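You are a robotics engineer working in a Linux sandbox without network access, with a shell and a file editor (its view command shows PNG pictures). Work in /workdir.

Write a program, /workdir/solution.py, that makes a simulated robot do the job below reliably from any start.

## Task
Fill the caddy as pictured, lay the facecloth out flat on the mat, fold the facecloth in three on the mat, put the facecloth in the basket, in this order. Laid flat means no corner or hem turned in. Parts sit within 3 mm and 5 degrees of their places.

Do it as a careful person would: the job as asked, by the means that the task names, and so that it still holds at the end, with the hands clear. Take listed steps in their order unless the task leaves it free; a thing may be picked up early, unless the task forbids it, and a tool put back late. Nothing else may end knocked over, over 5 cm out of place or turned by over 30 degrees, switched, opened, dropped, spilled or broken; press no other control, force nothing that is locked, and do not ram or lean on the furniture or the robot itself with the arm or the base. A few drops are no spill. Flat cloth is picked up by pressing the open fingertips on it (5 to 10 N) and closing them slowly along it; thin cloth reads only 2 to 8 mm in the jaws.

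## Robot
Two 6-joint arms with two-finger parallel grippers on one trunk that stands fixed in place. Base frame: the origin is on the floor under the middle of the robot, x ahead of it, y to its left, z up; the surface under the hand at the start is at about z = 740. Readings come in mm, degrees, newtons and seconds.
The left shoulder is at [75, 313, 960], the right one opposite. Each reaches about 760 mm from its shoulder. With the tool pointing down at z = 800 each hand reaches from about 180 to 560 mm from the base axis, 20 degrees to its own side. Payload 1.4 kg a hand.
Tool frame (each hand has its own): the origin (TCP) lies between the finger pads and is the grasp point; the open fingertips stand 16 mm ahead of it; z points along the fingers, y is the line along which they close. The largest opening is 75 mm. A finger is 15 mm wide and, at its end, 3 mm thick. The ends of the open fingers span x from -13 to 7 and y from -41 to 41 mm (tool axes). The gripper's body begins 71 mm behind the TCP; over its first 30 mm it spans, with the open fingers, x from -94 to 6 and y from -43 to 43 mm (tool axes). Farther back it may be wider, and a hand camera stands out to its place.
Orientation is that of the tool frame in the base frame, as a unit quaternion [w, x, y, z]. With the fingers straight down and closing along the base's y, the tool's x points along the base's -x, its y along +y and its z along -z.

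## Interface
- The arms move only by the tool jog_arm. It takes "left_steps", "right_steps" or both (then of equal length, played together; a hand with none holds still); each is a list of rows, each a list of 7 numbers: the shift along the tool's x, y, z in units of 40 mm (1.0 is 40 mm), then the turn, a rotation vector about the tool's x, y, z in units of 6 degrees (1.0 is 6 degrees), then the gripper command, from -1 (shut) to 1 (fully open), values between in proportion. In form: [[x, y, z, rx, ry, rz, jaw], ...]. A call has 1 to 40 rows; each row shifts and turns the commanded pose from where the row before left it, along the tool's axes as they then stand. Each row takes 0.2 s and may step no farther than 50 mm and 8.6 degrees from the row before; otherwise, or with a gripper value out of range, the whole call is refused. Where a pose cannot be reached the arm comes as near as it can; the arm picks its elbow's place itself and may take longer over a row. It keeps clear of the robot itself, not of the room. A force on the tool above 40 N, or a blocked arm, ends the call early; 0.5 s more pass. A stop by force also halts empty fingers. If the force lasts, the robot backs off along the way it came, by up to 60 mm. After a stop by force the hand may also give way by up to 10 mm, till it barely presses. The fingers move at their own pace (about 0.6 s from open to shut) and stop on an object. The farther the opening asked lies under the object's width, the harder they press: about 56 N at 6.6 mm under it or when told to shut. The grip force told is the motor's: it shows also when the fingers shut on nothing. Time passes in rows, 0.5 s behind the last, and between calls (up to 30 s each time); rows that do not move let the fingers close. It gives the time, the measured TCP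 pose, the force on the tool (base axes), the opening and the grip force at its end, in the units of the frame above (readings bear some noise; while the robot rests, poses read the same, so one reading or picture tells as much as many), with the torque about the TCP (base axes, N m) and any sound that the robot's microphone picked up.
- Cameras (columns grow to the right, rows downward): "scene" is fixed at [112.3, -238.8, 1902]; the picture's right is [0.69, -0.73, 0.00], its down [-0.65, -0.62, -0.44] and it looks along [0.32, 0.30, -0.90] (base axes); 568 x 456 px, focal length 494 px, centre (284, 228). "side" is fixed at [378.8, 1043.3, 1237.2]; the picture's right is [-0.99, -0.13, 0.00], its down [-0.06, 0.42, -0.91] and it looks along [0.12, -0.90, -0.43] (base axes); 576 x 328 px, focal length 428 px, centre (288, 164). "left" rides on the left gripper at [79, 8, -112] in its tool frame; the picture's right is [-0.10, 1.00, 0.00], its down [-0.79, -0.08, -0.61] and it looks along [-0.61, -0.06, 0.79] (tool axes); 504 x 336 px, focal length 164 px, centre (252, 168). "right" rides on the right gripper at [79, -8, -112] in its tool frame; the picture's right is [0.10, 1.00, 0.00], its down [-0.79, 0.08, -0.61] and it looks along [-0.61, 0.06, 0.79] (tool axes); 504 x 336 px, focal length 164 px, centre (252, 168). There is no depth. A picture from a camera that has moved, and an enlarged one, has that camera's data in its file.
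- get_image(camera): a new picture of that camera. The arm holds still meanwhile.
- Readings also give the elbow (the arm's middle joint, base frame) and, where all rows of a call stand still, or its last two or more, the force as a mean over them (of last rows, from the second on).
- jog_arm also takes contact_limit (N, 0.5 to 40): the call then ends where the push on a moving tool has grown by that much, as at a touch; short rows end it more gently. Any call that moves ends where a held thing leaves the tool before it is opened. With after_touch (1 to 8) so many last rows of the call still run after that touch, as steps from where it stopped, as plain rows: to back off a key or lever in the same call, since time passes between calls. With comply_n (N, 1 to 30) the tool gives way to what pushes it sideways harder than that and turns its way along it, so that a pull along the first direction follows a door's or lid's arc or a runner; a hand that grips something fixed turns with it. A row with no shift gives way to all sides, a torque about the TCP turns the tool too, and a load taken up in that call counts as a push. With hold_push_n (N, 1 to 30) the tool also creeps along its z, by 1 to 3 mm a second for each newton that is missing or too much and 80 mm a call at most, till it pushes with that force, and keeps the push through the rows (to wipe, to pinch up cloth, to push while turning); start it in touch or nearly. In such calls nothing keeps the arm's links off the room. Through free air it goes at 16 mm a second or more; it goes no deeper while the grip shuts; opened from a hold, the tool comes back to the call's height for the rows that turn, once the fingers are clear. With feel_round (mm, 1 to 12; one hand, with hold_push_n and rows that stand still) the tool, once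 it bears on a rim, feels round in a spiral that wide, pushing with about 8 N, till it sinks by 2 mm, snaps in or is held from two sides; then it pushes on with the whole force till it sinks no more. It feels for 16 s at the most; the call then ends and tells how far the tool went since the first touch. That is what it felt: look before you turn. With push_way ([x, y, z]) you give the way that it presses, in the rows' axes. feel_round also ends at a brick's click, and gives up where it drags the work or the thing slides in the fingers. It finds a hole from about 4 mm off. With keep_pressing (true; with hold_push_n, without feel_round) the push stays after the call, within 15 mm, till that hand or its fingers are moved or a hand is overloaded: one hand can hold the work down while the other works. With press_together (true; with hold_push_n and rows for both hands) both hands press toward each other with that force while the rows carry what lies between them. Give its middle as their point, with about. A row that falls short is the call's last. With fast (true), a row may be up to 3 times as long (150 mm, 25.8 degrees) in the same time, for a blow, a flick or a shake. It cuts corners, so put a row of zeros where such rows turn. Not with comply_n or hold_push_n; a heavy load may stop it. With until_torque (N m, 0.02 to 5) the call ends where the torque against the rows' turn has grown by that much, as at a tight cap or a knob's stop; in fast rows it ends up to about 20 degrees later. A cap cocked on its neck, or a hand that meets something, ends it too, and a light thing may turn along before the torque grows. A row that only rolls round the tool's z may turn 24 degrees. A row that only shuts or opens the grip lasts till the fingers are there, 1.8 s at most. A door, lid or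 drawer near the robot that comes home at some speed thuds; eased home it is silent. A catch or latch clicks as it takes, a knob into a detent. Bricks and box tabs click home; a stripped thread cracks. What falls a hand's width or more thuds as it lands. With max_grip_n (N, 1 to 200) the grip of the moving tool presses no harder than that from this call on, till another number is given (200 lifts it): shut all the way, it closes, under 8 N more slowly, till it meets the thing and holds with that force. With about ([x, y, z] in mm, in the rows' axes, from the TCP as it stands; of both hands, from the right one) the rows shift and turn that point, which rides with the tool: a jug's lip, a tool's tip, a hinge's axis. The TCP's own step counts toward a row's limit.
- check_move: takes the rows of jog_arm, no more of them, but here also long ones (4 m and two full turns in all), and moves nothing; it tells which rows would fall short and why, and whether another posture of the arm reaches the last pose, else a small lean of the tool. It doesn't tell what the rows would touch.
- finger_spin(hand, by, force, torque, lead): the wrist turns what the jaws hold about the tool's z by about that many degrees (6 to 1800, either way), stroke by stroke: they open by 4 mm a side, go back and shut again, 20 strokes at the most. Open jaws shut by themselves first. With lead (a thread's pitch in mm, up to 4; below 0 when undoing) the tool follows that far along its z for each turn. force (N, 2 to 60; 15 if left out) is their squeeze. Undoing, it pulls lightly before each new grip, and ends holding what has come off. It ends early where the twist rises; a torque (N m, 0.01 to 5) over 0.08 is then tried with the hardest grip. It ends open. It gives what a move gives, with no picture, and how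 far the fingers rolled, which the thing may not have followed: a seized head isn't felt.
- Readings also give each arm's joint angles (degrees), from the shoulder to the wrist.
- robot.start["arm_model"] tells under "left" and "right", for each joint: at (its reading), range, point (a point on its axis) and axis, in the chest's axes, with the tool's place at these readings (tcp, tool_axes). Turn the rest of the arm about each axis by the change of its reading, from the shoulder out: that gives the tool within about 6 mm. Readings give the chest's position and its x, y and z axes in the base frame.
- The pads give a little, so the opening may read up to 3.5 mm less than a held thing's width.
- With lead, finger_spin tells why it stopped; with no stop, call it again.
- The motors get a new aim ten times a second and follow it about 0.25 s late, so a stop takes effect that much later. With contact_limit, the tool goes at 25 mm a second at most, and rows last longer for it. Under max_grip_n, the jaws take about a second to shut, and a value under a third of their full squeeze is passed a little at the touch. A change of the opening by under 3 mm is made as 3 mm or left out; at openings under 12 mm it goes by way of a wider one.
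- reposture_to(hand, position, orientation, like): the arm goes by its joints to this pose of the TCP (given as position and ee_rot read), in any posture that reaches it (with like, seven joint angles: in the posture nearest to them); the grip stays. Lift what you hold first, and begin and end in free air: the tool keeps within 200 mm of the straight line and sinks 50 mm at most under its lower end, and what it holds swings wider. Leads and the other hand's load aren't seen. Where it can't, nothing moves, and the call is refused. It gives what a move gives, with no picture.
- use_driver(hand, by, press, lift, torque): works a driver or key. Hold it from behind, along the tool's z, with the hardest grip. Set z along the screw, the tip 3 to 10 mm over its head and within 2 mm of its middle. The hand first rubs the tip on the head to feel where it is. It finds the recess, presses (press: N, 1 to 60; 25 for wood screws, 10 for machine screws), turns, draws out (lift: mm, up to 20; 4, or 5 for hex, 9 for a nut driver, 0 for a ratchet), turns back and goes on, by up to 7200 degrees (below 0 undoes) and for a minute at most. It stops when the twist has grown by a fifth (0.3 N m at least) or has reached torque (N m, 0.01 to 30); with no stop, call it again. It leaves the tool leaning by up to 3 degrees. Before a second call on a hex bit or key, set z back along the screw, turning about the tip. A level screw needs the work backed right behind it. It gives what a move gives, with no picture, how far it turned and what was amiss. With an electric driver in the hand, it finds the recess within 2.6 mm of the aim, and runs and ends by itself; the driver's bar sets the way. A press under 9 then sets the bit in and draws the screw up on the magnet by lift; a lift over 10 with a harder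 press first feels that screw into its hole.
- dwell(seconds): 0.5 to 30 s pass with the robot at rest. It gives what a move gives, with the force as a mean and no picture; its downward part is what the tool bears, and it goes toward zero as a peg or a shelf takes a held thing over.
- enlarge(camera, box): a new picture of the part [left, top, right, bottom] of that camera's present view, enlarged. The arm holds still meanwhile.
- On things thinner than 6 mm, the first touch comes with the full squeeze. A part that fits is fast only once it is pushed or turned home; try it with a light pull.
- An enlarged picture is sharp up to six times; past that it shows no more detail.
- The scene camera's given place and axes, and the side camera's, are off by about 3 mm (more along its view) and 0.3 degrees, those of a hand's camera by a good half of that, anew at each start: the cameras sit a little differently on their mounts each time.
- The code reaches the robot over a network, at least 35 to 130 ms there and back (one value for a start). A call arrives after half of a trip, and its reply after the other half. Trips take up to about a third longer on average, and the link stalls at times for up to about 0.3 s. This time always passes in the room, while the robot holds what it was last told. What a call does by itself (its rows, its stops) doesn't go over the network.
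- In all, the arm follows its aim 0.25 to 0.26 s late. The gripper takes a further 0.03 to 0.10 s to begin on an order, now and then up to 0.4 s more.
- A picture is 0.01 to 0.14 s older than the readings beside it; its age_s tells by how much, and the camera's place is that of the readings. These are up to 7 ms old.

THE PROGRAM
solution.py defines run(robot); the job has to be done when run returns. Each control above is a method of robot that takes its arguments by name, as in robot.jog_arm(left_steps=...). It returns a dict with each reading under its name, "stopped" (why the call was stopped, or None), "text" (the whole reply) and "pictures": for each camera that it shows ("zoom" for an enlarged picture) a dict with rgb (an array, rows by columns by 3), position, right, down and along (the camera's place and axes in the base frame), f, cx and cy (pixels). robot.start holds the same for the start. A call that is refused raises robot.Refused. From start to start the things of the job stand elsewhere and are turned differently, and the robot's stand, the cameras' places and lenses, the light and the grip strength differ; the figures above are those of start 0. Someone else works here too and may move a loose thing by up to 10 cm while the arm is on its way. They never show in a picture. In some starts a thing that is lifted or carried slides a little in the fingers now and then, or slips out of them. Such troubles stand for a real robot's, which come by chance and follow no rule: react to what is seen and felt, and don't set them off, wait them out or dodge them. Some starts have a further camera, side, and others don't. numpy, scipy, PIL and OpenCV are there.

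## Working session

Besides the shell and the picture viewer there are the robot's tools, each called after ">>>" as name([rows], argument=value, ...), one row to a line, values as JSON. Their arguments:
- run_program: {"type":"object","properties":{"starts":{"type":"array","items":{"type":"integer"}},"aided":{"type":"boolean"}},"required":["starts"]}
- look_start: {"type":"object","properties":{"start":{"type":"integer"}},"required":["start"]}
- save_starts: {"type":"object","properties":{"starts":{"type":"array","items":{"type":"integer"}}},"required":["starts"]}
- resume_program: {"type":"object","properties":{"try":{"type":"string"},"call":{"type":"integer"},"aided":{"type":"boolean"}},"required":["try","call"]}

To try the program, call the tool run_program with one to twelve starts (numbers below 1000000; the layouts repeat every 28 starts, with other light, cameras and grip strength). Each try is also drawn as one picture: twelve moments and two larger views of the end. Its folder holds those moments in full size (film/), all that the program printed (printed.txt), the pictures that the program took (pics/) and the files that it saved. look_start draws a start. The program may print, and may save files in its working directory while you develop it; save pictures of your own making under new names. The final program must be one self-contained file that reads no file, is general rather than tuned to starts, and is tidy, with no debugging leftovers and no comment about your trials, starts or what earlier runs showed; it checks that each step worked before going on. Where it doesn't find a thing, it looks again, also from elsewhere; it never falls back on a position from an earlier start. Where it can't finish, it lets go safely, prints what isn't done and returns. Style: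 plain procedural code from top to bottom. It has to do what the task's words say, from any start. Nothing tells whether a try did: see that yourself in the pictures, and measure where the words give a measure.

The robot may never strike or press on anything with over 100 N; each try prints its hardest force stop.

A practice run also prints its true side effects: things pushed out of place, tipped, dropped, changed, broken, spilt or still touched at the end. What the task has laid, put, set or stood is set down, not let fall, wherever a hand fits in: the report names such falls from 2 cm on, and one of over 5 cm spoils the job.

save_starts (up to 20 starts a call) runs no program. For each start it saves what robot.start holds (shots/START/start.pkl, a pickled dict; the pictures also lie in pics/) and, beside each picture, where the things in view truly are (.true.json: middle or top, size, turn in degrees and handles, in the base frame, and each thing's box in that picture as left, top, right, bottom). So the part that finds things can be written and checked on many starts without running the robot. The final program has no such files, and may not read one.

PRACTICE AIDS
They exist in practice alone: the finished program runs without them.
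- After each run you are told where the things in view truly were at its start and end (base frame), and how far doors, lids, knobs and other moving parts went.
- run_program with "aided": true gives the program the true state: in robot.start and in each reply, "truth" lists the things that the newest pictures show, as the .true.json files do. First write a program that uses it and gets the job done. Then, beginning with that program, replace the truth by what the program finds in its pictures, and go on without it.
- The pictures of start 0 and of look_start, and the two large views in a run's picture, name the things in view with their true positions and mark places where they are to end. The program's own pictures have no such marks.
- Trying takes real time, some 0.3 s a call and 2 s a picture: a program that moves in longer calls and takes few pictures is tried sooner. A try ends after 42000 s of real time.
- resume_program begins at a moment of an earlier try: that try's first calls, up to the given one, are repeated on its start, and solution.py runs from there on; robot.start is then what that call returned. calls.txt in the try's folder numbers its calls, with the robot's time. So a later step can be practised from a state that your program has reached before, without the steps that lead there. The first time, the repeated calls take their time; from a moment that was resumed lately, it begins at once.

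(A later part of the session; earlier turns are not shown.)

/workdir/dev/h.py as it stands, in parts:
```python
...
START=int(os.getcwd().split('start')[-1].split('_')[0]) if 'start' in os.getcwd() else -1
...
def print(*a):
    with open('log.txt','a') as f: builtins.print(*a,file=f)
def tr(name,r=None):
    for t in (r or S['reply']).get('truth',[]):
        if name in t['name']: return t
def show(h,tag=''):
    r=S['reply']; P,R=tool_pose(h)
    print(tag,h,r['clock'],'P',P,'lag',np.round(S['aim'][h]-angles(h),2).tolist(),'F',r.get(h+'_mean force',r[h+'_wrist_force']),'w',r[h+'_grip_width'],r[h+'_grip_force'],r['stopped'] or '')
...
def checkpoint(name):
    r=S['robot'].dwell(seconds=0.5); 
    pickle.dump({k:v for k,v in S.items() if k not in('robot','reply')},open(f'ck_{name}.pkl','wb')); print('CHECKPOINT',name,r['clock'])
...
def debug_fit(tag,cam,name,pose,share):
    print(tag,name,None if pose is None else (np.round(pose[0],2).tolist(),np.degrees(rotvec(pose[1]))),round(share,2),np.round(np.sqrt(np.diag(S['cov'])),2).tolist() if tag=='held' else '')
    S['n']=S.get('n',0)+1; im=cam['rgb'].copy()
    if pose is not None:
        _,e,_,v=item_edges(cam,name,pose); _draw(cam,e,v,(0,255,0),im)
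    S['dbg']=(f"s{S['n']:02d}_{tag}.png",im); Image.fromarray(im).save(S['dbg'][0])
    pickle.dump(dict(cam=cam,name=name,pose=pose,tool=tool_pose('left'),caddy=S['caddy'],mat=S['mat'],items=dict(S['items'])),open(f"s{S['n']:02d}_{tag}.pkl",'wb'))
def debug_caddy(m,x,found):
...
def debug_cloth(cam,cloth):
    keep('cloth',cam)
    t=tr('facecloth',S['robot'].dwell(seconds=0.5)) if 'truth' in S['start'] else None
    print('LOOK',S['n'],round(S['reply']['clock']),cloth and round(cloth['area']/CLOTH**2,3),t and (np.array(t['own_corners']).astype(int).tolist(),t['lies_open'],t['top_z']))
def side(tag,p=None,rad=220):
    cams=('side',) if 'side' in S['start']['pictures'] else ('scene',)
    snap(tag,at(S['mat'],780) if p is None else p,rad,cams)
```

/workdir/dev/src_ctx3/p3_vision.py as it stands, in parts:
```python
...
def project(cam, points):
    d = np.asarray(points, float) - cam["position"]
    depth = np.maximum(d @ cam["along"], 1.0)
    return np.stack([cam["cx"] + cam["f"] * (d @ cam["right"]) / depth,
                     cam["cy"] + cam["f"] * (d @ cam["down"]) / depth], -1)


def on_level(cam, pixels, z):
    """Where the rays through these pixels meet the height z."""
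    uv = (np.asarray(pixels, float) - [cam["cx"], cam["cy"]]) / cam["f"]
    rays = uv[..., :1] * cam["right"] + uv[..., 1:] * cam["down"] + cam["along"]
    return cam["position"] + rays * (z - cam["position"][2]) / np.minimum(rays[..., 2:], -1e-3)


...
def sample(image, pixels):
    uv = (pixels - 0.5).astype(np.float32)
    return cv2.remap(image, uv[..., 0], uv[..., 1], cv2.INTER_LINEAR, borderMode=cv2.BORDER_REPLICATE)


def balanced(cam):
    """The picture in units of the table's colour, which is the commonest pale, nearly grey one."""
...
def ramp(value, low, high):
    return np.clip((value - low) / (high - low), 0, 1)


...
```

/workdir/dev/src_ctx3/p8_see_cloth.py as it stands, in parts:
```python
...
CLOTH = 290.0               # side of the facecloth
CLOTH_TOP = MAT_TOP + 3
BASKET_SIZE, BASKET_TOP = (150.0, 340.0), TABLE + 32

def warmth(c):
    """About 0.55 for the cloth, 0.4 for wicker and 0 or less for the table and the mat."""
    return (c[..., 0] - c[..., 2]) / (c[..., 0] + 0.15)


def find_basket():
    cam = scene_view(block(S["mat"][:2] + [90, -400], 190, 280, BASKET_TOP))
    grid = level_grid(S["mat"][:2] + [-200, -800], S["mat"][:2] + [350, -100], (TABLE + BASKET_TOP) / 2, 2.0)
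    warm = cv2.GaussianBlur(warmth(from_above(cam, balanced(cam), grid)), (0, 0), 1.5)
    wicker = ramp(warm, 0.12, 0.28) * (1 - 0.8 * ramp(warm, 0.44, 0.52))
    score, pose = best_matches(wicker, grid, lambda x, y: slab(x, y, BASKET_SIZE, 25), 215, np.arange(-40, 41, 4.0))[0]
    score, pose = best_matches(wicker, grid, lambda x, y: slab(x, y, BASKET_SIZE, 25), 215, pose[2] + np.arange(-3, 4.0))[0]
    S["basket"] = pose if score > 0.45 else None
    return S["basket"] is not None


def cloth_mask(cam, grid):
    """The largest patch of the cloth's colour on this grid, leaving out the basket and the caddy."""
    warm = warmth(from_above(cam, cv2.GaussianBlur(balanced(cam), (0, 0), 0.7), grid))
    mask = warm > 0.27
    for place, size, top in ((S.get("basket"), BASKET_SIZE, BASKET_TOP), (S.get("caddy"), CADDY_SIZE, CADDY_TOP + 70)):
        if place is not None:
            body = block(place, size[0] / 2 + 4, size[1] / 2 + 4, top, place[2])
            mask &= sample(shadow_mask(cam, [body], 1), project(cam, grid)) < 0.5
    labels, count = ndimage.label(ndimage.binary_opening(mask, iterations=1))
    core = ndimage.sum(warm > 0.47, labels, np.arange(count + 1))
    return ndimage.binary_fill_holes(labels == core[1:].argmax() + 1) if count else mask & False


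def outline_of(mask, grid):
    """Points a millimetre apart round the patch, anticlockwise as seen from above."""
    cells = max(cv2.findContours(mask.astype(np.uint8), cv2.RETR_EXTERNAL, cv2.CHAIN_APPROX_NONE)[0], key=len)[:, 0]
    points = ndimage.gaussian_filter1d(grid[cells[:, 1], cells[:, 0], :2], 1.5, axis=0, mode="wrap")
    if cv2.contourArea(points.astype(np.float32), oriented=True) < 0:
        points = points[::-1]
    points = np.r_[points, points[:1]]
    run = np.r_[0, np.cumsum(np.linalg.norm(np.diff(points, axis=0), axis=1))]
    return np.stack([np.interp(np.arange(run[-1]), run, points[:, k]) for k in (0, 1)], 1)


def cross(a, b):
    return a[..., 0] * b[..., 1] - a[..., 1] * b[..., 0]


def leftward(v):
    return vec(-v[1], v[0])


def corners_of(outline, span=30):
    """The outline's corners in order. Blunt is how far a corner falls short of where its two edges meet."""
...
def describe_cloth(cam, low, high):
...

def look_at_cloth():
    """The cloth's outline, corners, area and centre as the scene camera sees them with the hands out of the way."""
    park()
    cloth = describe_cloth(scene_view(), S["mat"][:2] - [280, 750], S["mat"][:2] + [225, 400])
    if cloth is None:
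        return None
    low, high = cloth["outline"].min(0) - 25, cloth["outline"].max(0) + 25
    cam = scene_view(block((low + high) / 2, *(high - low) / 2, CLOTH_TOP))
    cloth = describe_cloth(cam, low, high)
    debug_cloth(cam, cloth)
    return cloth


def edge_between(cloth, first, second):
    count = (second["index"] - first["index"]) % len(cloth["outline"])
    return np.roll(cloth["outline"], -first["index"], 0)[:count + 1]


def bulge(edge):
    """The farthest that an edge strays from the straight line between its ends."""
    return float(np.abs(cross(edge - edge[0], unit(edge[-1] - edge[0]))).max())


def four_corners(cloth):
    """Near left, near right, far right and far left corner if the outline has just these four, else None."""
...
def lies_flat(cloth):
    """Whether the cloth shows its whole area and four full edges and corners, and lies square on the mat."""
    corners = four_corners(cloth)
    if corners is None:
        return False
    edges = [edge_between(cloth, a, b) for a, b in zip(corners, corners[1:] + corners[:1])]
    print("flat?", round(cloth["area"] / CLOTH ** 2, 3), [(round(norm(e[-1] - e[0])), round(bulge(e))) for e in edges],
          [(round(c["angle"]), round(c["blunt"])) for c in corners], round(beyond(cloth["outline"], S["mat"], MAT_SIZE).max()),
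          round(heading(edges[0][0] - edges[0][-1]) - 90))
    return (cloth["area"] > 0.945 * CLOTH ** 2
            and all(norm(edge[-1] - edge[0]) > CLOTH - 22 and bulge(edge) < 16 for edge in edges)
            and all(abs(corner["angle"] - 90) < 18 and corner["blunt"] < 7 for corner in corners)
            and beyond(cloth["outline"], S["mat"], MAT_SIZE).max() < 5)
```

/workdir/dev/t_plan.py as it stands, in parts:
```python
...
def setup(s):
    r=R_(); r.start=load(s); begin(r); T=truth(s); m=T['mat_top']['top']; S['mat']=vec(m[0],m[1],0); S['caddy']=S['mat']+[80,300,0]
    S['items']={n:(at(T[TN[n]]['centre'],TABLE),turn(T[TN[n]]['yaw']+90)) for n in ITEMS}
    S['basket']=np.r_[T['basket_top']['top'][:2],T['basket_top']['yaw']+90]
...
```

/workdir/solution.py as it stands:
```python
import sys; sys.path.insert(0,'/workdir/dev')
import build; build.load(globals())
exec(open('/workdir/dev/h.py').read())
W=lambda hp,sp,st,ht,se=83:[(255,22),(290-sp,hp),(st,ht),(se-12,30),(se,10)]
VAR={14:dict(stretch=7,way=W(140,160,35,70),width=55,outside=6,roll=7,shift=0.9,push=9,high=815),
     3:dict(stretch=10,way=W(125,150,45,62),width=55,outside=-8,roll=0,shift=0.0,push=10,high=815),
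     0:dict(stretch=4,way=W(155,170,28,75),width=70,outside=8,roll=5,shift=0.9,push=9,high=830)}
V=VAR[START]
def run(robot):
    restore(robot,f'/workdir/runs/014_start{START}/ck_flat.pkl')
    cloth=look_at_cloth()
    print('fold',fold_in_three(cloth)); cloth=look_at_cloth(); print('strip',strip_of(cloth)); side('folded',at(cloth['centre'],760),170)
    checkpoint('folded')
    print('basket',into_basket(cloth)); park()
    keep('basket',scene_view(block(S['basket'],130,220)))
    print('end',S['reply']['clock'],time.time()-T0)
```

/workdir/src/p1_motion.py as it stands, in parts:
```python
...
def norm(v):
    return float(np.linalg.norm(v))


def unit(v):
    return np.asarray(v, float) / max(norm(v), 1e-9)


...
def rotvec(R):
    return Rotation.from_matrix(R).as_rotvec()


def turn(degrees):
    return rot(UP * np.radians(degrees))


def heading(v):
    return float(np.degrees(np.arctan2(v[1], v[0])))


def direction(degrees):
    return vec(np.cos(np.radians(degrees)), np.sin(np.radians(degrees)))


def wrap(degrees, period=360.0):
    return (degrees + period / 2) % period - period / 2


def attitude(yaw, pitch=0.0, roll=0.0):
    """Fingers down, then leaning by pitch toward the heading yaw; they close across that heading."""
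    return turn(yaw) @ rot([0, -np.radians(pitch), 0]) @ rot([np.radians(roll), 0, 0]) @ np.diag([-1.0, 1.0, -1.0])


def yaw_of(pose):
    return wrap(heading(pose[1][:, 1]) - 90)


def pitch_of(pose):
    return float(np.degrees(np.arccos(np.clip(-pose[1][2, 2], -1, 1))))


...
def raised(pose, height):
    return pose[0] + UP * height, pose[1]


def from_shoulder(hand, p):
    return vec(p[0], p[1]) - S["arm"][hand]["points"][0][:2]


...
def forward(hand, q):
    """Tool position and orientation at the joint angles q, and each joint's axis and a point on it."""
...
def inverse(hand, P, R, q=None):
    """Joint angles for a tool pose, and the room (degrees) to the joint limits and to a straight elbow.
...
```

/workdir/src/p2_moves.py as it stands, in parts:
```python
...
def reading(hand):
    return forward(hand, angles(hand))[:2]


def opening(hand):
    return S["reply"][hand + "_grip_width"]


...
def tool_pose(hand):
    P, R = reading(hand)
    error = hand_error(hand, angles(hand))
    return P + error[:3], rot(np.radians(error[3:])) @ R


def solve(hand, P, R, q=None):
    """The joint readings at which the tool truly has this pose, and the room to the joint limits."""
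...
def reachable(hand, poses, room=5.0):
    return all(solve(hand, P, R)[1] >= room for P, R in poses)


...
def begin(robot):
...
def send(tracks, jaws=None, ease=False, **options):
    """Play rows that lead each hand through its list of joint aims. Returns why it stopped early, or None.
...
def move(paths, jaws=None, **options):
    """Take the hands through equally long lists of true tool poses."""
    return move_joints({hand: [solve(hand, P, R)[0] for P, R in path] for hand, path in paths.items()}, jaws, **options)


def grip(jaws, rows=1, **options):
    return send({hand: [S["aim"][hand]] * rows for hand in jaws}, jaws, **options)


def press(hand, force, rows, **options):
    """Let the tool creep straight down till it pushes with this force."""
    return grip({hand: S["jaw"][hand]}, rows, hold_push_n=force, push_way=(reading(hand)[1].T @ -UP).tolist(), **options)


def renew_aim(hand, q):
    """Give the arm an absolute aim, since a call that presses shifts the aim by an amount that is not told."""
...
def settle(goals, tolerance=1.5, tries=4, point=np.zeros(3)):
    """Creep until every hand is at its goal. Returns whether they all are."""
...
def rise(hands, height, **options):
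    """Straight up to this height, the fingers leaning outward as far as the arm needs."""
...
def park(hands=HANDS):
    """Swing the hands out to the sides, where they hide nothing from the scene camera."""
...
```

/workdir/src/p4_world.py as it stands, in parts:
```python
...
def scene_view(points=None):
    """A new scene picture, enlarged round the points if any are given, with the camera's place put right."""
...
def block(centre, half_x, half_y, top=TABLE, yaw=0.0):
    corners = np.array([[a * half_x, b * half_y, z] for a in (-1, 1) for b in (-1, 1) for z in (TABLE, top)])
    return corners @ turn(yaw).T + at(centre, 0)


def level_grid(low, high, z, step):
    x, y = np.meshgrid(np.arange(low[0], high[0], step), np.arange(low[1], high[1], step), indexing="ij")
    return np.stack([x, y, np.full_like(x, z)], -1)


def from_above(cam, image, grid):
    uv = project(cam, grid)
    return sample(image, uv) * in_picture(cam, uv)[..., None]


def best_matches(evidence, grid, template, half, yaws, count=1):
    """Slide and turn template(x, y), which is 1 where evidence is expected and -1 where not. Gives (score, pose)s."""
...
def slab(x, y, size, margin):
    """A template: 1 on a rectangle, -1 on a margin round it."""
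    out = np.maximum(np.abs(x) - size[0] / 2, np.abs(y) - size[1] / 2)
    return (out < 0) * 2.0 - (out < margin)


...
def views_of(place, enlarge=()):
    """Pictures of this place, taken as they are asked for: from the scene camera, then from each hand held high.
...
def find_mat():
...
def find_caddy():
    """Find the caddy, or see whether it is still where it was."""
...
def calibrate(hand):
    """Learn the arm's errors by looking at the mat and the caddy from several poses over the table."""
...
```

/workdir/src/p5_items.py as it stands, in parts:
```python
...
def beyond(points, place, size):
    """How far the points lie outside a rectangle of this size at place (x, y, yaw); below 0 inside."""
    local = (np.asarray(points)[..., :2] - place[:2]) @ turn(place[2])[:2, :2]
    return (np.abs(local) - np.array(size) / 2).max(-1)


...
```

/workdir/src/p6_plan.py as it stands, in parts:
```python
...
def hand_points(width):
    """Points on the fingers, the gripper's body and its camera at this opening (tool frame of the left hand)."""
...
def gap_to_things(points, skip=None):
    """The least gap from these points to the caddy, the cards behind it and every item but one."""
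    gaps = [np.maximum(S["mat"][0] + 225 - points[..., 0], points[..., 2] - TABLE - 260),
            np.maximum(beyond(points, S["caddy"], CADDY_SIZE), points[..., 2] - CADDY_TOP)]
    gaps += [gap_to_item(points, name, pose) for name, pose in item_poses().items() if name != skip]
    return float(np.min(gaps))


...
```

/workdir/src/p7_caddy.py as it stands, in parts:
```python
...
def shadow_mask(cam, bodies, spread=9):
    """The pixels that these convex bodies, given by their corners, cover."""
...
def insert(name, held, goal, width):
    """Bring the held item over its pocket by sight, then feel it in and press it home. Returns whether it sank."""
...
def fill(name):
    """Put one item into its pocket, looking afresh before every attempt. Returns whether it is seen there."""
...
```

```bash
cd /workdir; python3 - <<'E'
p='src/p8_see_cloth.py'; s=open(p).read()
a=s.index('def warmth('); b=s.index('def outline_of(')
s=s[:a]+'''def warmth(c):
    """About 0.55 for the cloth, 0.4 for wicker and 0 or less for the table and the mat."""
    return (c[..., 0] - c[..., 2]) / (c[..., 0] + 0.15)


def goldenness(c):
    """About 0.38 for the cloth and 0.22 for wicker."""
    return (c[..., 1] - c[..., 2]) / (c[..., 0] + 0.1)


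def find_basket():
    place = S["mat"][:2] + [90, -400]
    grid = level_grid(place - [290, 400], place + [260, 300], (TABLE + BASKET_TOP) / 2, 2.0)
    for cam in views_of(place, [block(place, 200, 300, BASKET_TOP)]):
        colours = cv2.GaussianBlur(from_above(cam, balanced(cam), grid), (0, 0), 1.5)
        wicker = ramp(warmth(colours), 0.12, 0.28) * (1 - 0.55 * ramp(goldenness(colours), 0.28, 0.34))
        score, pose = best_matches(wicker, grid, lambda x, y: slab(x, y, BASKET_SIZE, 25), 215, np.arange(-48, 49, 4.0))[0]
        score, pose = best_matches(wicker, grid, lambda x, y: slab(x, y, BASKET_SIZE, 25), 215, pose[2] + np.arange(-3, 4.0))[0]
        print("basket", round(score, 2), pose)  # dbg
        if score > 0.45:
            S["basket"] = pose
            return True
    return False


def cloth_mask(cam, grid):
    """The largest patch of the cloth's colour on this grid; the basket and the caddy are told apart from it."""
    def hidden_by(place, size, top):
        body = block(place, size[0] / 2 + 5, size[1] / 2 + 5, top, place[2])
        return sample(shadow_mask(cam, [body], 1), project(cam, grid)) > 0.5

    colours = from_above(cam, cv2.GaussianBlur(balanced(cam), (0, 0), 0.7), grid)
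    golden = cv2.GaussianBlur(goldenness(colours), (0, 0), 1.5) > 0.315
    solid = ndimage.binary_closing(ndimage.binary_opening(golden, iterations=3), iterations=5)
    mask = (warmth(colours) > 0.27) & ~hidden_by(S["caddy"], CADDY_SIZE, CADDY_TOP + 60)
    mask &= solid | ~hidden_by(S["basket"], BASKET_SIZE, BASKET_TOP)
    labels, count = ndimage.label(ndimage.binary_opening(mask, iterations=1))
    core = ndimage.sum(golden, labels, np.arange(count + 1))
    return ndimage.binary_fill_holes(labels == core[1:].argmax() + 1) if count else mask & False


'''+s[b:]
a=s.index('def look_at_cloth('); b=s.index('def edge_between(')
s=s[:a]+'''def look_at_cloth():
    """The cloth's outline, corners, area and centre as the scene camera sees them with the hands out of the way."""
    for cam in views_of(S["mat"][:2] - [50, 200]):
        cloth = describe_cloth(cam, S["mat"][:2] - [280, 750], S["mat"][:2] + [260, 400])
        if cloth is not None:
            low, high = cloth["outline"].min(0) - 30, cloth["outline"].max(0) + 30
            cam = scene_view(block((low + high) / 2, *(high - low) / 2, CLOTH_TOP))
            cloth = describe_cloth(cam, low, high) or cloth
            debug_cloth(cam, cloth)  # dbg
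            return cloth
    return None


'''+s[b:]
a=s.index('    print("flat?"'); 
s=s[:a]+'''    print("flat?", round(cloth["area"] / CLOTH ** 2, 3), [(round(norm(e[-1] - e[0])), round(bulge(e))) for e in edges], [(round(c["angle"]), round(c["blunt"])) for c in corners], round(beyond(cloth["outline"], S["mat"], MAT_SIZE).max()), round(heading(edges[0][0] - edges[0][-1]) - 90))  # dbg
    return (cloth["area"] > 0.95 * CLOTH ** 2
            and all(norm(edge[-1] - edge[0]) > CLOTH - 22 and bulge(edge) < 14 for edge in edges)
            and all(abs(corner["angle"] - 90) < 15 and corner["blunt"] < 7 for corner in corners)
            and beyond(cloth["outline"], S["mat"], MAT_SIZE).max() < 3)


def strip_of(cloth):
    """Middle, direction (to the left), length and width of the least rectangle round the cloth."""
    centre, (a, b), angle = cv2.minAreaRect(cloth["outline"].astype(np.float32))
    along = direction(angle if a > b else angle + 90)
    return vec(*centre), along * np.sign(along[1]), max(a, b), min(a, b)


def is_folded(cloth, slack=0.0):
    """Whether the cloth forms an even strip of its full length and a third of its width."""
    _, _, length, width = strip_of(cloth)
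    print("strip?", round(length), round(width), round(cloth["area"] / length / width, 2), round(cloth["area"] / CLOTH ** 2, 3))  # dbg
    return (abs(length - CLOTH) < 22 + slack and -14 - slack < width - CLOTH / 3 < 24 + slack
            and cloth["area"] > (0.84 - slack / 200) * length * width)


def is_in_basket(cloth):
    """Whether all of the cloth shows inside the basket's rim."""
    at_rim = on_level(S["scene"], project(S["scene"], np.c_[cloth["outline"], np.full(len(cloth["outline"]), CLOTH_TOP)]), BASKET_TOP)
    print("over rim", round(beyond(at_rim, S["basket"], BASKET_SIZE).max(), 1))  # dbg
    return beyond(at_rim, S["basket"], BASKET_SIZE).max() < 2
'''
open(p,'w').write(s)
E
cat > src/p9_cloth.py <<'E'


# ---------------------------------------------------------------- handling cloth

PINCH = 40.0                            # opening of the fingers before a pinch
GATHER = PINCH / 2 - 3                  # how far each finger travels in a pinch
SIDE_INSET, HEM_INSET = 26.0, 17.0      # where a corner is pinched
CLOTH_GRIP = 40.0


def fingertip_pose(p, yaw, pitch):
    """The tool pose whose lowest fingertip edges are at p."""
    R = attitude(yaw, pitch)
    return p - R @ vec(np.clip(pitch - 3, -13, 7), 0, 16), R


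def reach_for(hand, p, yaw, least=0, most=80, lifts=(0,), room=3.0):
    """The steepest pose that puts the fingertips at p, heading as near to yaw as may be, or None.

    Near the table the hand may lean less far, or its camera would touch.
    """
    swivel = wrap(yaw - heading(from_shoulder(hand, p)))
    for pitch in range(least, int(min(most, 43 + 0.4 * (p[2] - MAT_TOP))) + 1, 3):
        for keep in (1.0, 0.75) if pitch < 24 else (1.0, 0.75, 0.5, 0.25, 0.0):
            pose = fingertip_pose(p, yaw - (1 - keep) * swivel, pitch)
            if reachable(hand, [raised(pose, lift) for lift in lifts], room):
                return pose
    return None


def hand_body(hand, pose):
    return hand_points(PINCH) * [1, SIDE[hand], 1] @ pose[1].T + pose[0]


def hands_apart(poses):
    """The least gap between the two hands and forearms at these poses."""
    bodies = []
    for hand, (P, R) in poses.items():
        joints = forward(hand, solve(hand, P, R)[0])[3]
        links = np.r_[np.linspace(joints[2], joints[3], 6), np.linspace(joints[3], P - 110 * R[:, 2], 4)]
        body = hand_body(hand, (P, R))
        bodies.append((np.r_[body, links], np.r_[np.zeros(len(body)), np.full(len(links), 45)]))
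    (a, ra), (b, rb) = bodies
    return float((np.linalg.norm(a[:, None] - b, axis=-1) - ra[:, None] - rb).min())


def clear_of_things(hand, pose):
    points = hand_body(hand, pose)
    to_rim = np.maximum(np.abs(beyond(points, S["basket"], BASKET_SIZE) + 2), points[:, 2] - BASKET_TOP)
    return gap_to_things(points) > 12 and to_rim.min() > 7


def pinch_poses(wishes, least=0):
    """Poses for a pinch at (place, yaw) with each hand, clear of each other and of everything else, or None."""
    poses = {hand: reach_for(hand, at(p, CLOTH_TOP - 1), yaw, int(least), lifts=(0, 50)) for hand, (p, yaw) in wishes.items()}
    if any(pose is None or not clear_of_things(hand, pose) for hand, pose in poses.items()):
        return None
    return poses if len(poses) == 1 or hands_apart(poses) > 40 else None


def shift_hands(shifts, rows, jaws=None, **options):
    """Shift the aims of the hands evenly over so many rows, while the fingers ease to their new opening."""
    tracks = {}
    for hand, shift in shifts.items():
        P, R = forward(hand, S["aim"][hand])[:2]
        tracks[hand] = [inverse(hand, P + share * shift, R, S["aim"][hand])[0] for share in np.arange(1, rows + 1) / rows]
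    return send(tracks, jaws, ease=True, **options)


def toward_each_other(hands, distance):
    """For two hands, shifts along their closing lines by which they approach each other."""
    if len(hands) == 1:
        return {hand: np.zeros(3) for hand in hands}
    poses = {hand: tool_pose(hand) for hand in hands}
    across = poses["left"][0] - poses["right"][0]
    return {hand: -SIDE[hand] * distance * at(R[:, 1], 0) * np.sign(R[:, 1] @ across) for hand, (_, R) in poses.items()}


def holds_cloth(hands):
    return all(opening(hand) > 1.2 for hand in hands)


def pinch(poses, width=PINCH, shifts=None, push=6.5):
    """Press the open fingertips on the cloth, close them slowly and lift a little. Returns whether all hold cloth."""
    rise(poses, 880)
    over = {hand: reach_for(hand, at(pose[0], 880), yaw_of(pose), room=1) or raised(pose, 50) for hand, pose in poses.items()}
    if (move({hand: [over[hand], raised(pose, 50)] for hand, pose in poses.items()}, {hand: width for hand in poses}, straight=False)
            or move({hand: [raised(pose, 14)] for hand, pose in poses.items()}, speed=120)):
        return False
    settle({hand: raised(pose, 8) for hand, pose in poses.items()}, 3, 1)
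    for hand in poses:
        press(hand, push, 6)
        P, R = forward(hand, S["aim"][hand])[:2]
        S["aim"][hand] = inverse(hand, at(P, reading(hand)[0][2] - 8), R, S["aim"][hand])[0]
    shift_hands(shifts or toward_each_other(poses, 0.8 * GATHER), int(width / 5), {hand: 0 for hand in poses}, max_grip_n=CLOTH_GRIP)
    grip({hand: 0 for hand in poses})
    for hand in poses: show(hand, "shut")  # dbg
    shift_hands({hand: UP * 30 for hand in poses}, 2)
    for hand in poses:
        renew_aim(hand, S["aim"][hand])
    print("pinched", [opening(hand) for hand in poses])  # dbg
    return holds_cloth(poses)


def lead_cloth(way, speed=200):
    """Take the fingertips through a list of {hand: (point, yaw)}. Returns whether they got there with the cloth."""
    paths = {hand: [reach_for(hand, *wishes[hand], room=1.5) for wishes in way] for hand in way[0]}
    if any(pose is None for path in paths.values() for pose in path):
        print("UNREACHABLE", [(h, w[h]) for h in paths for w, p in zip(way, paths[h]) if p is None])  # dbg
        return False
    stopped = move(paths, speed=speed)
    if stopped or not holds_cloth(paths): print("LOST CLOTH", stopped, [opening(h) for h in paths])  # dbg
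    return not stopped and holds_cloth(paths)


def release(hands, width=PINCH):
    """Open the fingers, so that they smooth out what they had gathered, and draw them up clear of the cloth."""
    shift_hands(toward_each_other(hands, -GATHER - 4), 6, {hand: width for hand in hands})
    rise(hands, 850, speed=150)


def lower_and_release(hands):
    """Set down whatever the hands still hold, straight below or nearby, and let go."""
    held = [hand for hand in hands if S["jaw"][hand] == 0 and holds_cloth([hand])]
    rise([hand for hand in hands if hand not in held], 880)
    spots = {}
    for hand in held:
        pose = tool_pose(hand)
        spot = at(pose[0], CLOTH_TOP + 12)
        spot[0] = np.clip(spot[0], S["mat"][0] - 130, S["mat"][0] + 90)
        while reach_for(hand, spot, yaw_of(pose)) is None and norm(from_shoulder(hand, spot)) > 400:
            spot[:2] -= 15 * unit(from_shoulder(hand, spot))
        spot[2] += 35 * (abs(beyond(spot, S["basket"], BASKET_SIZE)) < 30)
        spots[hand] = spot, yaw_of(pose)
    if spots:
        lead_cloth([spots], 150)
    for hand in hands:
        release([hand])


def hem_wishes(edge, insets):
    """Where and how the hands pinch a hem, so far from its ends. It runs from left to right, as the outline does."""
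    wishes = {}
    for hand, line, inset in zip(HANDS, (edge, edge[::-1]), map(int, insets)):
        inward = SIDE[hand] * leftward(unit(line[inset + 25] - line[inset - 15]))
        wishes[hand] = line[inset] + HEM_INSET * inward, heading(inward)
    return wishes


# ---------------------------------------------------------------- laying the cloth flat

def flaw(corner):
    """0 for what looks like a true corner lying flat, up to 1.3 for a fold or a bunched tip."""
    return min(1.3, abs(corner["angle"] - 90) / 40 + corner["blunt"] / 25)


def best_hem(cloth, stalls):
    """A hem that the hands can take near its two ends: (wishes, poses, each hand's distance from its middle) or None.

    A doubtful corner is left hanging free, and the places are varied when the last try gained nothing.
    """
    corners, choices = cloth["corners"], []
    for ends in zip(corners, corners[1:] + corners[:1]):
        edge, flaws = edge_between(cloth, *ends), [flaw(corner) for corner in ends]
        facing = heading(leftward(edge[-1] - edge[0]))
        fault = (max(0, CLOTH - 15 - len(edge)) / 45 + max(0, len(edge) - CLOTH - 15) / 15 + abs(facing) / 150
                 + (len(edge) - norm(edge[-1] - edge[0])) / 40 + 2 * min(flaws) + max(flaws))
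        if len(edge) > 150: print("hem", ends[0]["point"], len(edge), round(facing), np.round(flaws, 2).tolist(), round(fault, 2))  # dbg
        if fault < 3.4 and abs(facing) < 80 and len(edge) > 190:
            choices.append((fault + 0.7 * (stalls == 2) * (fault < 2.5) * (len(edge) > 260), edge, flaws))
    for _, edge, flaws in sorted(choices, key=lambda choice: choice[0]):
        insets = [((SIDE_INSET, 42, 32) if value < 0.6 else (55, 75, 40))[stalls % 3] for value in flaws]
        length = CLOTH - 2 if max(flaws) < 0.45 else min(CLOTH - 2, len(edge) + 12)
        wishes = hem_wishes(edge, insets)
        for keep in (1.0, 0.7):
            poses = pinch_poses({hand: (p, keep * yaw) for hand, (p, yaw) in wishes.items()})
            if poses is not None:
                print("ACTION spread", insets, length, [(round(yaw_of(p)), round(pitch_of(p))) for p in poses.values()])  # dbg
                return wishes, poses, {hand: length / 2 - inset - GATHER + 2 for hand, inset in zip(HANDS, insets)}
    return None


def spread(wishes, poses, halves):
    """Lift the cloth by a hem till it hangs free, then lay it on the mat from the far side toward the robot."""
    x, y = S["mat"][:2]
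    twist = {hand: float(np.clip(wrap(yaw_of(poses[hand]) - wishes[hand][1]), -30, 30)) for hand in HANDS}

    def pair(ahead, z, twisted=0.0):
        return {hand: (vec(ahead, y + SIDE[hand] * halves[hand], z), twisted * twist[hand]) for hand in HANDS}

    far, near = min(x + 180, 728), x - 10 - CLOTH / 2 + HEM_INSET
    done = (pinch(poses)
            and lead_cloth([{hand: (at(wishes[hand][0], 810), yaw_of(poses[hand])) for hand in HANDS},
                            pair(x - 50, 900), pair(x + 40, 1030), pair(far, 1030)])
            and lead_cloth([pair(far - 25, 995), pair(far - 110, 915), pair(far - 200, 830, 0.5), pair(far - 270, 775, 1),
                            pair(near, 762, 1), pair(near, MAT_TOP, 1)], 170))
    if done:
        release(HANDS)
    else:
        lower_and_release(HANDS)


def drag(cloth, stalls):
    """Take the cloth by a corner that sticks out and draw it across the mat, so that other corners come to light."""
    x, y = S["mat"][:2]
    way = 1 if cloth["centre"][1] < y + 60 else -1
    hand = "right" if way > 0 else "left"
    places = []
    for corner in sorted(cloth["corners"], key=lambda corner: corner["angle"] - way * corner["point"][1]):
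        inward = unit(corner["after"] + corner["before"])
        places.append((corner["point"] + (37, 44, 31)[stalls % 3] * inward, heading(-inward)))
    for p, yaw in places + [(cloth["centre"], 0.0)]:
        poses = pinch_poses({hand: (p, yaw if abs(wrap(yaw - heading(from_shoulder(hand, p)))) < 105 else yaw + 180)})
        if poses is not None:
            break
    else:
        return
    goal = vec(x - 15, y + way * 110)
    while reach_for(hand, at(goal, 790), 60 * way, most=30) is None and way * (goal[1] - y) > -100:
        goal[1] -= way * 10
    stages = [(at(p, 795), yaw_of(poses[hand]))]
    if way * (goal[1] - p[1]) < 180:
        stages += [(at(goal, 920), 30 * way), (vec(x - 30, y - way * 150, 1010), 30 * way)]
    stages += [(at(goal - [0, 20 * way], 790), 60 * way), (at(goal, CLOTH_TOP + 3), 60 * way)]
    print("ACTION drag", p, goal, len(stages), round(yaw_of(poses[hand])), round(pitch_of(poses[hand])))  # dbg
    if pinch(poses) and lead_cloth([{hand: stage} for stage in stages], 150):
        release([hand])
    else:
        lower_and_release([hand])


def lay_flat():
    """Work the cloth until it is seen to lie flat on the mat. Returns it as seen, or None."""
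    stalls, area = 0, 0.0
    for _ in range(TRIES):
        cloth = look_at_cloth()
        if cloth is None or lies_flat(cloth):
            return cloth
        stalls = 0 if cloth["area"] > area + 0.04 * CLOTH ** 2 else stalls + 1
        area = cloth["area"]
        hem = best_hem(cloth, stalls) if stalls % 5 != 4 else None
        if hem is None:
            drag(cloth, stalls)
        else:
            spread(*hem)
    cloth = look_at_cloth()
    return cloth if cloth is not None and lies_flat(cloth) else None


# ---------------------------------------------------------------- folding, and into the basket

# The way of the pinched hem in a fold: how far short of the far hem, and how high above the cloth.
FOLD_WAY = [(255, 22), (130, 140), (35, 70), (71, 30), (83, 10)]


def fold_in_three(cloth):
    """Carry the near hem out toward the far one and back, so that the cloth lies in three layers on its far third.

    Returns the cloth as then seen, or None unless it is an even strip on the mat.
    """
    near_left, near_right, far_right, far_left = four_corners(cloth)
    wishes = hem_wishes(edge_between(cloth, near_left, near_right), (SIDE_INSET, SIDE_INSET))
    across = unit(leftward(far_right["point"] - far_left["point"]))
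    far_middle = (far_left["point"] + far_right["point"]) / 2
    half = norm(wishes["left"][0] - wishes["right"][0]) / 2 - GATHER + 7
    way = [{hand: (at(far_middle - short * across + SIDE[hand] * half * leftward(across), CLOTH_TOP + height), heading(across))
            for hand in HANDS} for short, height in FOLD_WAY]
    ends = [reach_for(hand, *way[-1][hand], room=1.5) for hand in HANDS]
    poses = pinch_poses(wishes, min(24, max(24 if pose is None else pitch_of(pose) for pose in ends)))
    if poses is None:
        return None
    print("ACTION fold", [round(pitch_of(p)) for p in poses.values()], [p and round(pitch_of(p)) for p in ends])  # dbg
    if pinch(poses) and lead_cloth(way[:2], 130) and lead_cloth(way[2:], 110):
        release(HANDS)
    else:
        lower_and_release(HANDS)
    cloth = look_at_cloth()
    side("folded", at(far_middle - 50 * across, 760), 170)  # dbg
    on_mat = cloth is not None and beyond(cloth["outline"], S["mat"], MAT_SIZE).max() < 8
    return cloth if on_mat and is_folded(cloth) else None


def draw_into_basket(cloth):
    """Grip all three layers at the strip's right end and draw it lengthwise over the rim into the basket."""
    centre, along, length, _ = strip_of(cloth)
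    spine = cloth["outline"][np.abs(cross(along, cloth["outline"] - centre)) < 12]
    end = centre + along * ((spine - centre) @ along).min()
    width, held, yaw = 55.0, end + 46 * along, heading(along) - 90
    pose = reach_for("right", at(end + (width / 2 - 6) * along, CLOTH_TOP + 2), yaw, lifts=(0, 50))
    if pose is None:
        return
    # The inner finger rests on the cloth and stays put, while the outer one, rolled lower, sweeps the layers to it.
    R = rot(np.radians(7) * at(-leftward(along), 0)) @ pose[1]
    pose = pose[0] + (pose[1] - R) @ TIP, R
    basket, axis = S["basket"][:2], direction(S["basket"][2] + 90)
    stop = basket - axis * (min(length, CLOTH + 5) / 2 - 36)
    last = next((z for z in range(754, 800, 4) if reach_for("right", at(stop, z), S["basket"][2], room=1.5)), 800)
    ahead = [at(basket + axis * 160, 815), at(basket, 815), at(stop + 20 * axis, max(785, last + 10))]
    way = [(at(held - 25 * along, 800), yaw)] + [(p, S["basket"][2]) for p in ahead if (held - p[:2]) @ axis > 35]
    way.append((at(stop, last), S["basket"][2]))
    print("ACTION basket", end, stop, last, round(pitch_of(pose)))  # dbg
    if pinch({"right": pose}, width, {"right": at(along, 0) * 0.45 * width}, 9) and lead_cloth([{"right": p} for p in way], 120):
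        release(["right"], 45)
    else:
        lower_and_release(["right"])


def put_in_basket(cloth):
    """Returns whether the cloth is seen to lie in the basket, still folded."""
    find_basket()
    for _ in range(4):
        draw_into_basket(cloth)
        find_basket()
        cloth = look_at_cloth()
        if cloth is None or not is_folded(cloth, 25):
            return False
        if is_in_basket(cloth):
            return True
    return False
E
cat > src/pz_run.py <<'E'


# ---------------------------------------------------------------- the job

def do_job():
    """Returns what is not done, or None."""
    if not (find_mat() and find_caddy() and find_basket()):
        return "the whole job: the mat, the caddy or the basket was not found"
    for hand in HANDS:
        if not calibrate(hand):
            return f"the whole job: the {hand} hand's camera could not make out the mat"
        park([hand])
    for name in ITEMS:
        if not fill(name):
            print("RESULT", name, "FAILED"); continue  # dbg
            return f"filling the caddy, from the {name} on, and all steps with the facecloth"
    checkpoint("caddy")  # dbg
    for _ in range(ROUNDS):
        undone = "laying the facecloth flat, folding it and putting it in the basket"
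        cloth = lay_flat()
        if cloth is None:
            break
        checkpoint("flat")  # dbg
        undone = "folding the facecloth and putting it in the basket"
        cloth = fold_in_three(cloth)
        if cloth is not None:
            checkpoint("folded")  # dbg
            undone = "putting the folded facecloth in the basket"
            if put_in_basket(cloth):
                return None
    return undone


def run(robot):
    begin(robot)
    try:
        undone = do_job()
    except robot.Refused as refusal:
        undone = f"the rest of the job, since a move was refused ({refusal})"
        lower_and_release(HANDS)
    park()
    print("Done." if undone is None else f"Not done: {undone}.")
E
cat > dev/build.py <<'E'
import glob,sys
FILES=lambda:sorted(glob.glob('/workdir/src/p*.py'))
def source(): return ''.join(l for f in FILES() for l in open(f) if not l.rstrip().endswith('# dbg'))
def load(ns):
    for k in ('debug_fit','debug_caddy','debug_cloth','debug_case','show','side','true_item','checkpoint'): ns.setdefault(k,lambda *a:None)
    for f in FILES(): exec(compile(open(f).read(),f,'exec'),ns)
if __name__=='__main__': open(sys.argv[1] if len(sys.argv)>1 else '/workdir/solution.py','w').write(source())
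E
python3 - <<'E'
p='/workdir/dev/h.py'; s=open(p).read()
s=s.replace(",np.round(np.sqrt(np.diag(S['cov'])),2).tolist() if tag=='held' else '')",")")
s=s.replace("    print(tag,name,None if pose is None else (np.round(pose[0],2).tolist(),np.degrees(rotvec(pose[1]))),round(share,2))","    print(tag,S.get('n',0)+1,name,None if pose is None else (pose[0],np.degrees(rotvec(pose[1]))),round(share,2))")
s=s.replace("items=dict(S['items'])),open","items=dict(S['items']),seated=list(S['seated']),case=S.pop('case',None)),open")
s+='''
def debug_case(view,name,pose,spread,lowest): S['case']=(pose,spread,lowest)
TN={'shampoo':'shampoo','lotion':'lotion','soap':'soap','dental kit':'dental'}
def true_item(name):
    """true foot minus the middle of the pocket's rim, and tilt"""
    c=tr('onyx caddy')
    if c: S['tc']=c
    t=tr(TN[name])
    if t is None or 'tc' not in S: return ''
    c=S['tc']; p=at(c['centre'],768)+turn(c['yaw']+90)[:,1]*POCKETS[name][0]
    return f"TRUE {np.array(t['centre'])-UP*ITEMS[name][1][2]/2-p} tilt {t.get('tilt')} yaw {t['yaw']}"
TRIES,ROUNDS=8,1
LEAN_FIRST=START%2
'''
open(p,'w').write(s)
E
cat > dev/t_reach.py <<'E'
import sys; sys.path.insert(0,'/workdir/dev')
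from t_plan import *
import t_plan; G=t_plan.__dict__
LOG=[]
def mv(paths,*a,**k):
    LOG.append('['+' '.join('/'.join(f"{pitch_of(paths[h][i]):.0f}" for h in paths) for i in range(len(list(paths.values())[0])))+']')
G.update(move=mv,pinch=lambda poses,*a:LOG.append('P'+'/'.join(f"{pitch_of(p):.0f}" for p in poses.values())) or True,holds_cloth=lambda h:True,release=lambda *a:None,lower_and_release=lambda *a:LOG.append('FAIL'),look_at_cloth=lambda:None,print=lambda *a:LOG.append(str(a[1:])) if a[0] in('UNREACHABLE',) else LOG.append(f'z{a[3]}') if a[0]=='ACTION basket' else None)
def rect(c,sx,sy):
    g=level_grid(c-200,c+200,747,1.); m=(np.abs(g[...,0]-c[0])<sx/2)&(np.abs(g[...,1]-c[1])<sy/2); o=outline_of(m,g)
    return dict(outline=o,corners=corners_of(o),area=m.sum(),centre=c)
import builtins
for s in range(28):
    setup(s); S['seated']=list(ITEMS); LOG.clear(); m=S['mat'][:2]
    c=rect(m-[8,0],286,286); spread(*best_hem(c,0)); a=' '.join(LOG); LOG.clear()
    fold_in_three(c); draw_into_basket(rect(m+[85,0],105,292))
    builtins.print(s,m,S['basket'],'SPREADFAIL '+a if 'FAIL' in a else '',*LOG)
E
python3 dev/t_reach.py
```

```text
0 [470.  60.] [ 580. -305.    3.]  P12/12 [0/0 0/9] [15/24 3/15 0/12] z754 P19 [18 15 12 15 15]
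1 [570. -40.] [ 688. -441.    1.]  P24/24 [0/0 27/21] [42/36 33/27 30/24] z754 P34 [30 36 39 45 45]
2 [470. -40.] [ 586. -434.    8.]  P9/9 [0/0 6/0] [21/15 12/3 9/0] z754 P14 [9 9 18 24 27]
3 [470. -40.] [ 571. -462.   -4.]  P9/9 [0/0 6/0] [21/15 12/3 9/0] z754 P14 [9 12 15 21 21]
4 [420.  10.] [ 538. -372.    9.]  P0/0 [0/0 0/0] [6/6 0/0 0/0] z754 P7 [0 0 3 9 12]
5 [570. -40.] [ 665. -469.    3.]  P24/24 [0/0 27/21] [42/36 33/27 30/24] z754 P34 [30 30 36 42 45]
6 [470.  10.] [ 565. -376.   -4.]  P3/3 [0/0 0/3] [18/18 6/9 3/3] z754 P17 [15 12 9 12 12]
7 [520.  60.] [ 637. -319.    0.]  P21/21 [0/0 9/21] [24/33 15/24 12/21] z754 P30 [27 27 24 27 27]
8 [470.  10.] [ 586. -400.   -3.]  P3/3 [0/0 0/3] [18/18 6/9 3/3] z754 P17 [15 15 15 18 18]
9 [470. 110.] [ 593. -300.   10.]  P18/18 [0/0 0/15] [12/27 0/21 0/18] z754 P25 [24 15 15 18 21]
10 [520.  10.] [ 667. -367.    1.]  P18/18 [0/0 12/15] [27/30 18/21 15/18] z754 P25 [24 33 33 36 36]
11 [520.  60.] [ 595. -327.    0.]  P21/21 [0/0 9/21] [24/33 15/24 12/21] z754 P30 [27 18 15 18 18]
12 [470. 110.] [ 575. -284.    6.]  P18/18 [0/0 0/15] [12/27 0/21 0/18] z754 P25 [24 15 12 12 12]
13 [520.  10.] [ 640. -382.   -4.]  P18/18 [0/0 12/15] [27/30 18/21 15/18] z754 P25 [24 30 27 27 27]
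14 [470. -40.] [ 564. -407.   -5.]  P9/9 [0/0 6/0] [21/15 12/3 9/0] z754 P11 [9 12 12 15 15]
15 [470.  10.] [ 591. -403.   -2.]  P6/6 [0/0 0/3] [18/18 6/9 3/6] z754 P17 [15 18 18 21 21]
16 [470.  10.] [ 588. -360.   -2.]  P3/3 [0/0 0/3] [18/18 6/9 3/3] z754 P17 [15 18 15 18 18]
17 [470. 110.] [ 600. -316.   -1.]  P18/18 [0/0 0/15] [12/27 0/21 0/18] z754 P25 [24 21 18 18 18]
18 [470.  10.] [ 584. -416.   11.]  P3/3 [0/0 0/3] [18/18 6/9 3/3] z754 P17 [15 6 15 24 24]
19 [570.  10.] [ 691. -415.    5.]  P24/24 [0/0 24/24] [39/39 30/30 27/27] z754 P37 [33 33 39 45 45]
20 [520.  60.] [ 639. -369.    9.]  P21/21 [0/0 9/21] [24/33 15/24 12/21] z754 P30 [27 21 27 30 33]
21 [570. -40.] [ 703. -433.   -4.]  P24/24 [0/0 27/21] [42/36 33/27 30/24] z758 P34 [30 42 42 45 48]
22 [520. -40.] [ 650. -407.    0.]  P21/21 [0/0 18/9] [30/24 24/15 21/12] z754 P22 [21 27 30 33 33]
23 [470.  10.] [ 558. -368.    1.]  P3/3 [0/0 0/3] [18/18 6/9 3/3] z754 P17 [15 9 9 12 12]
24 [570.  10.] [ 667. -391.    3.]  P24/24 [0/0 24/24] [39/39 30/30 27/27] z754 P37 [33 30 33 36 39]
25 [520. 110.] [ 618. -308.   -8.]  P24/24 [0/0 6/24] [21/39 12/30 9/27] z754 P34 [33 30 21 18 18]
26 [470. -40.] [ 566. -470.    5.]  P9/9 [0/0 6/0] [21/15 12/3 9/0] z754 P14 [9 6 15 24 24]
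27 [470. 110.] [ 603. -309.    6.]  P18/18 [0/0 0/15] [12/27 0/21 0/18] z754 P25 [24 18 18 21 21]
```

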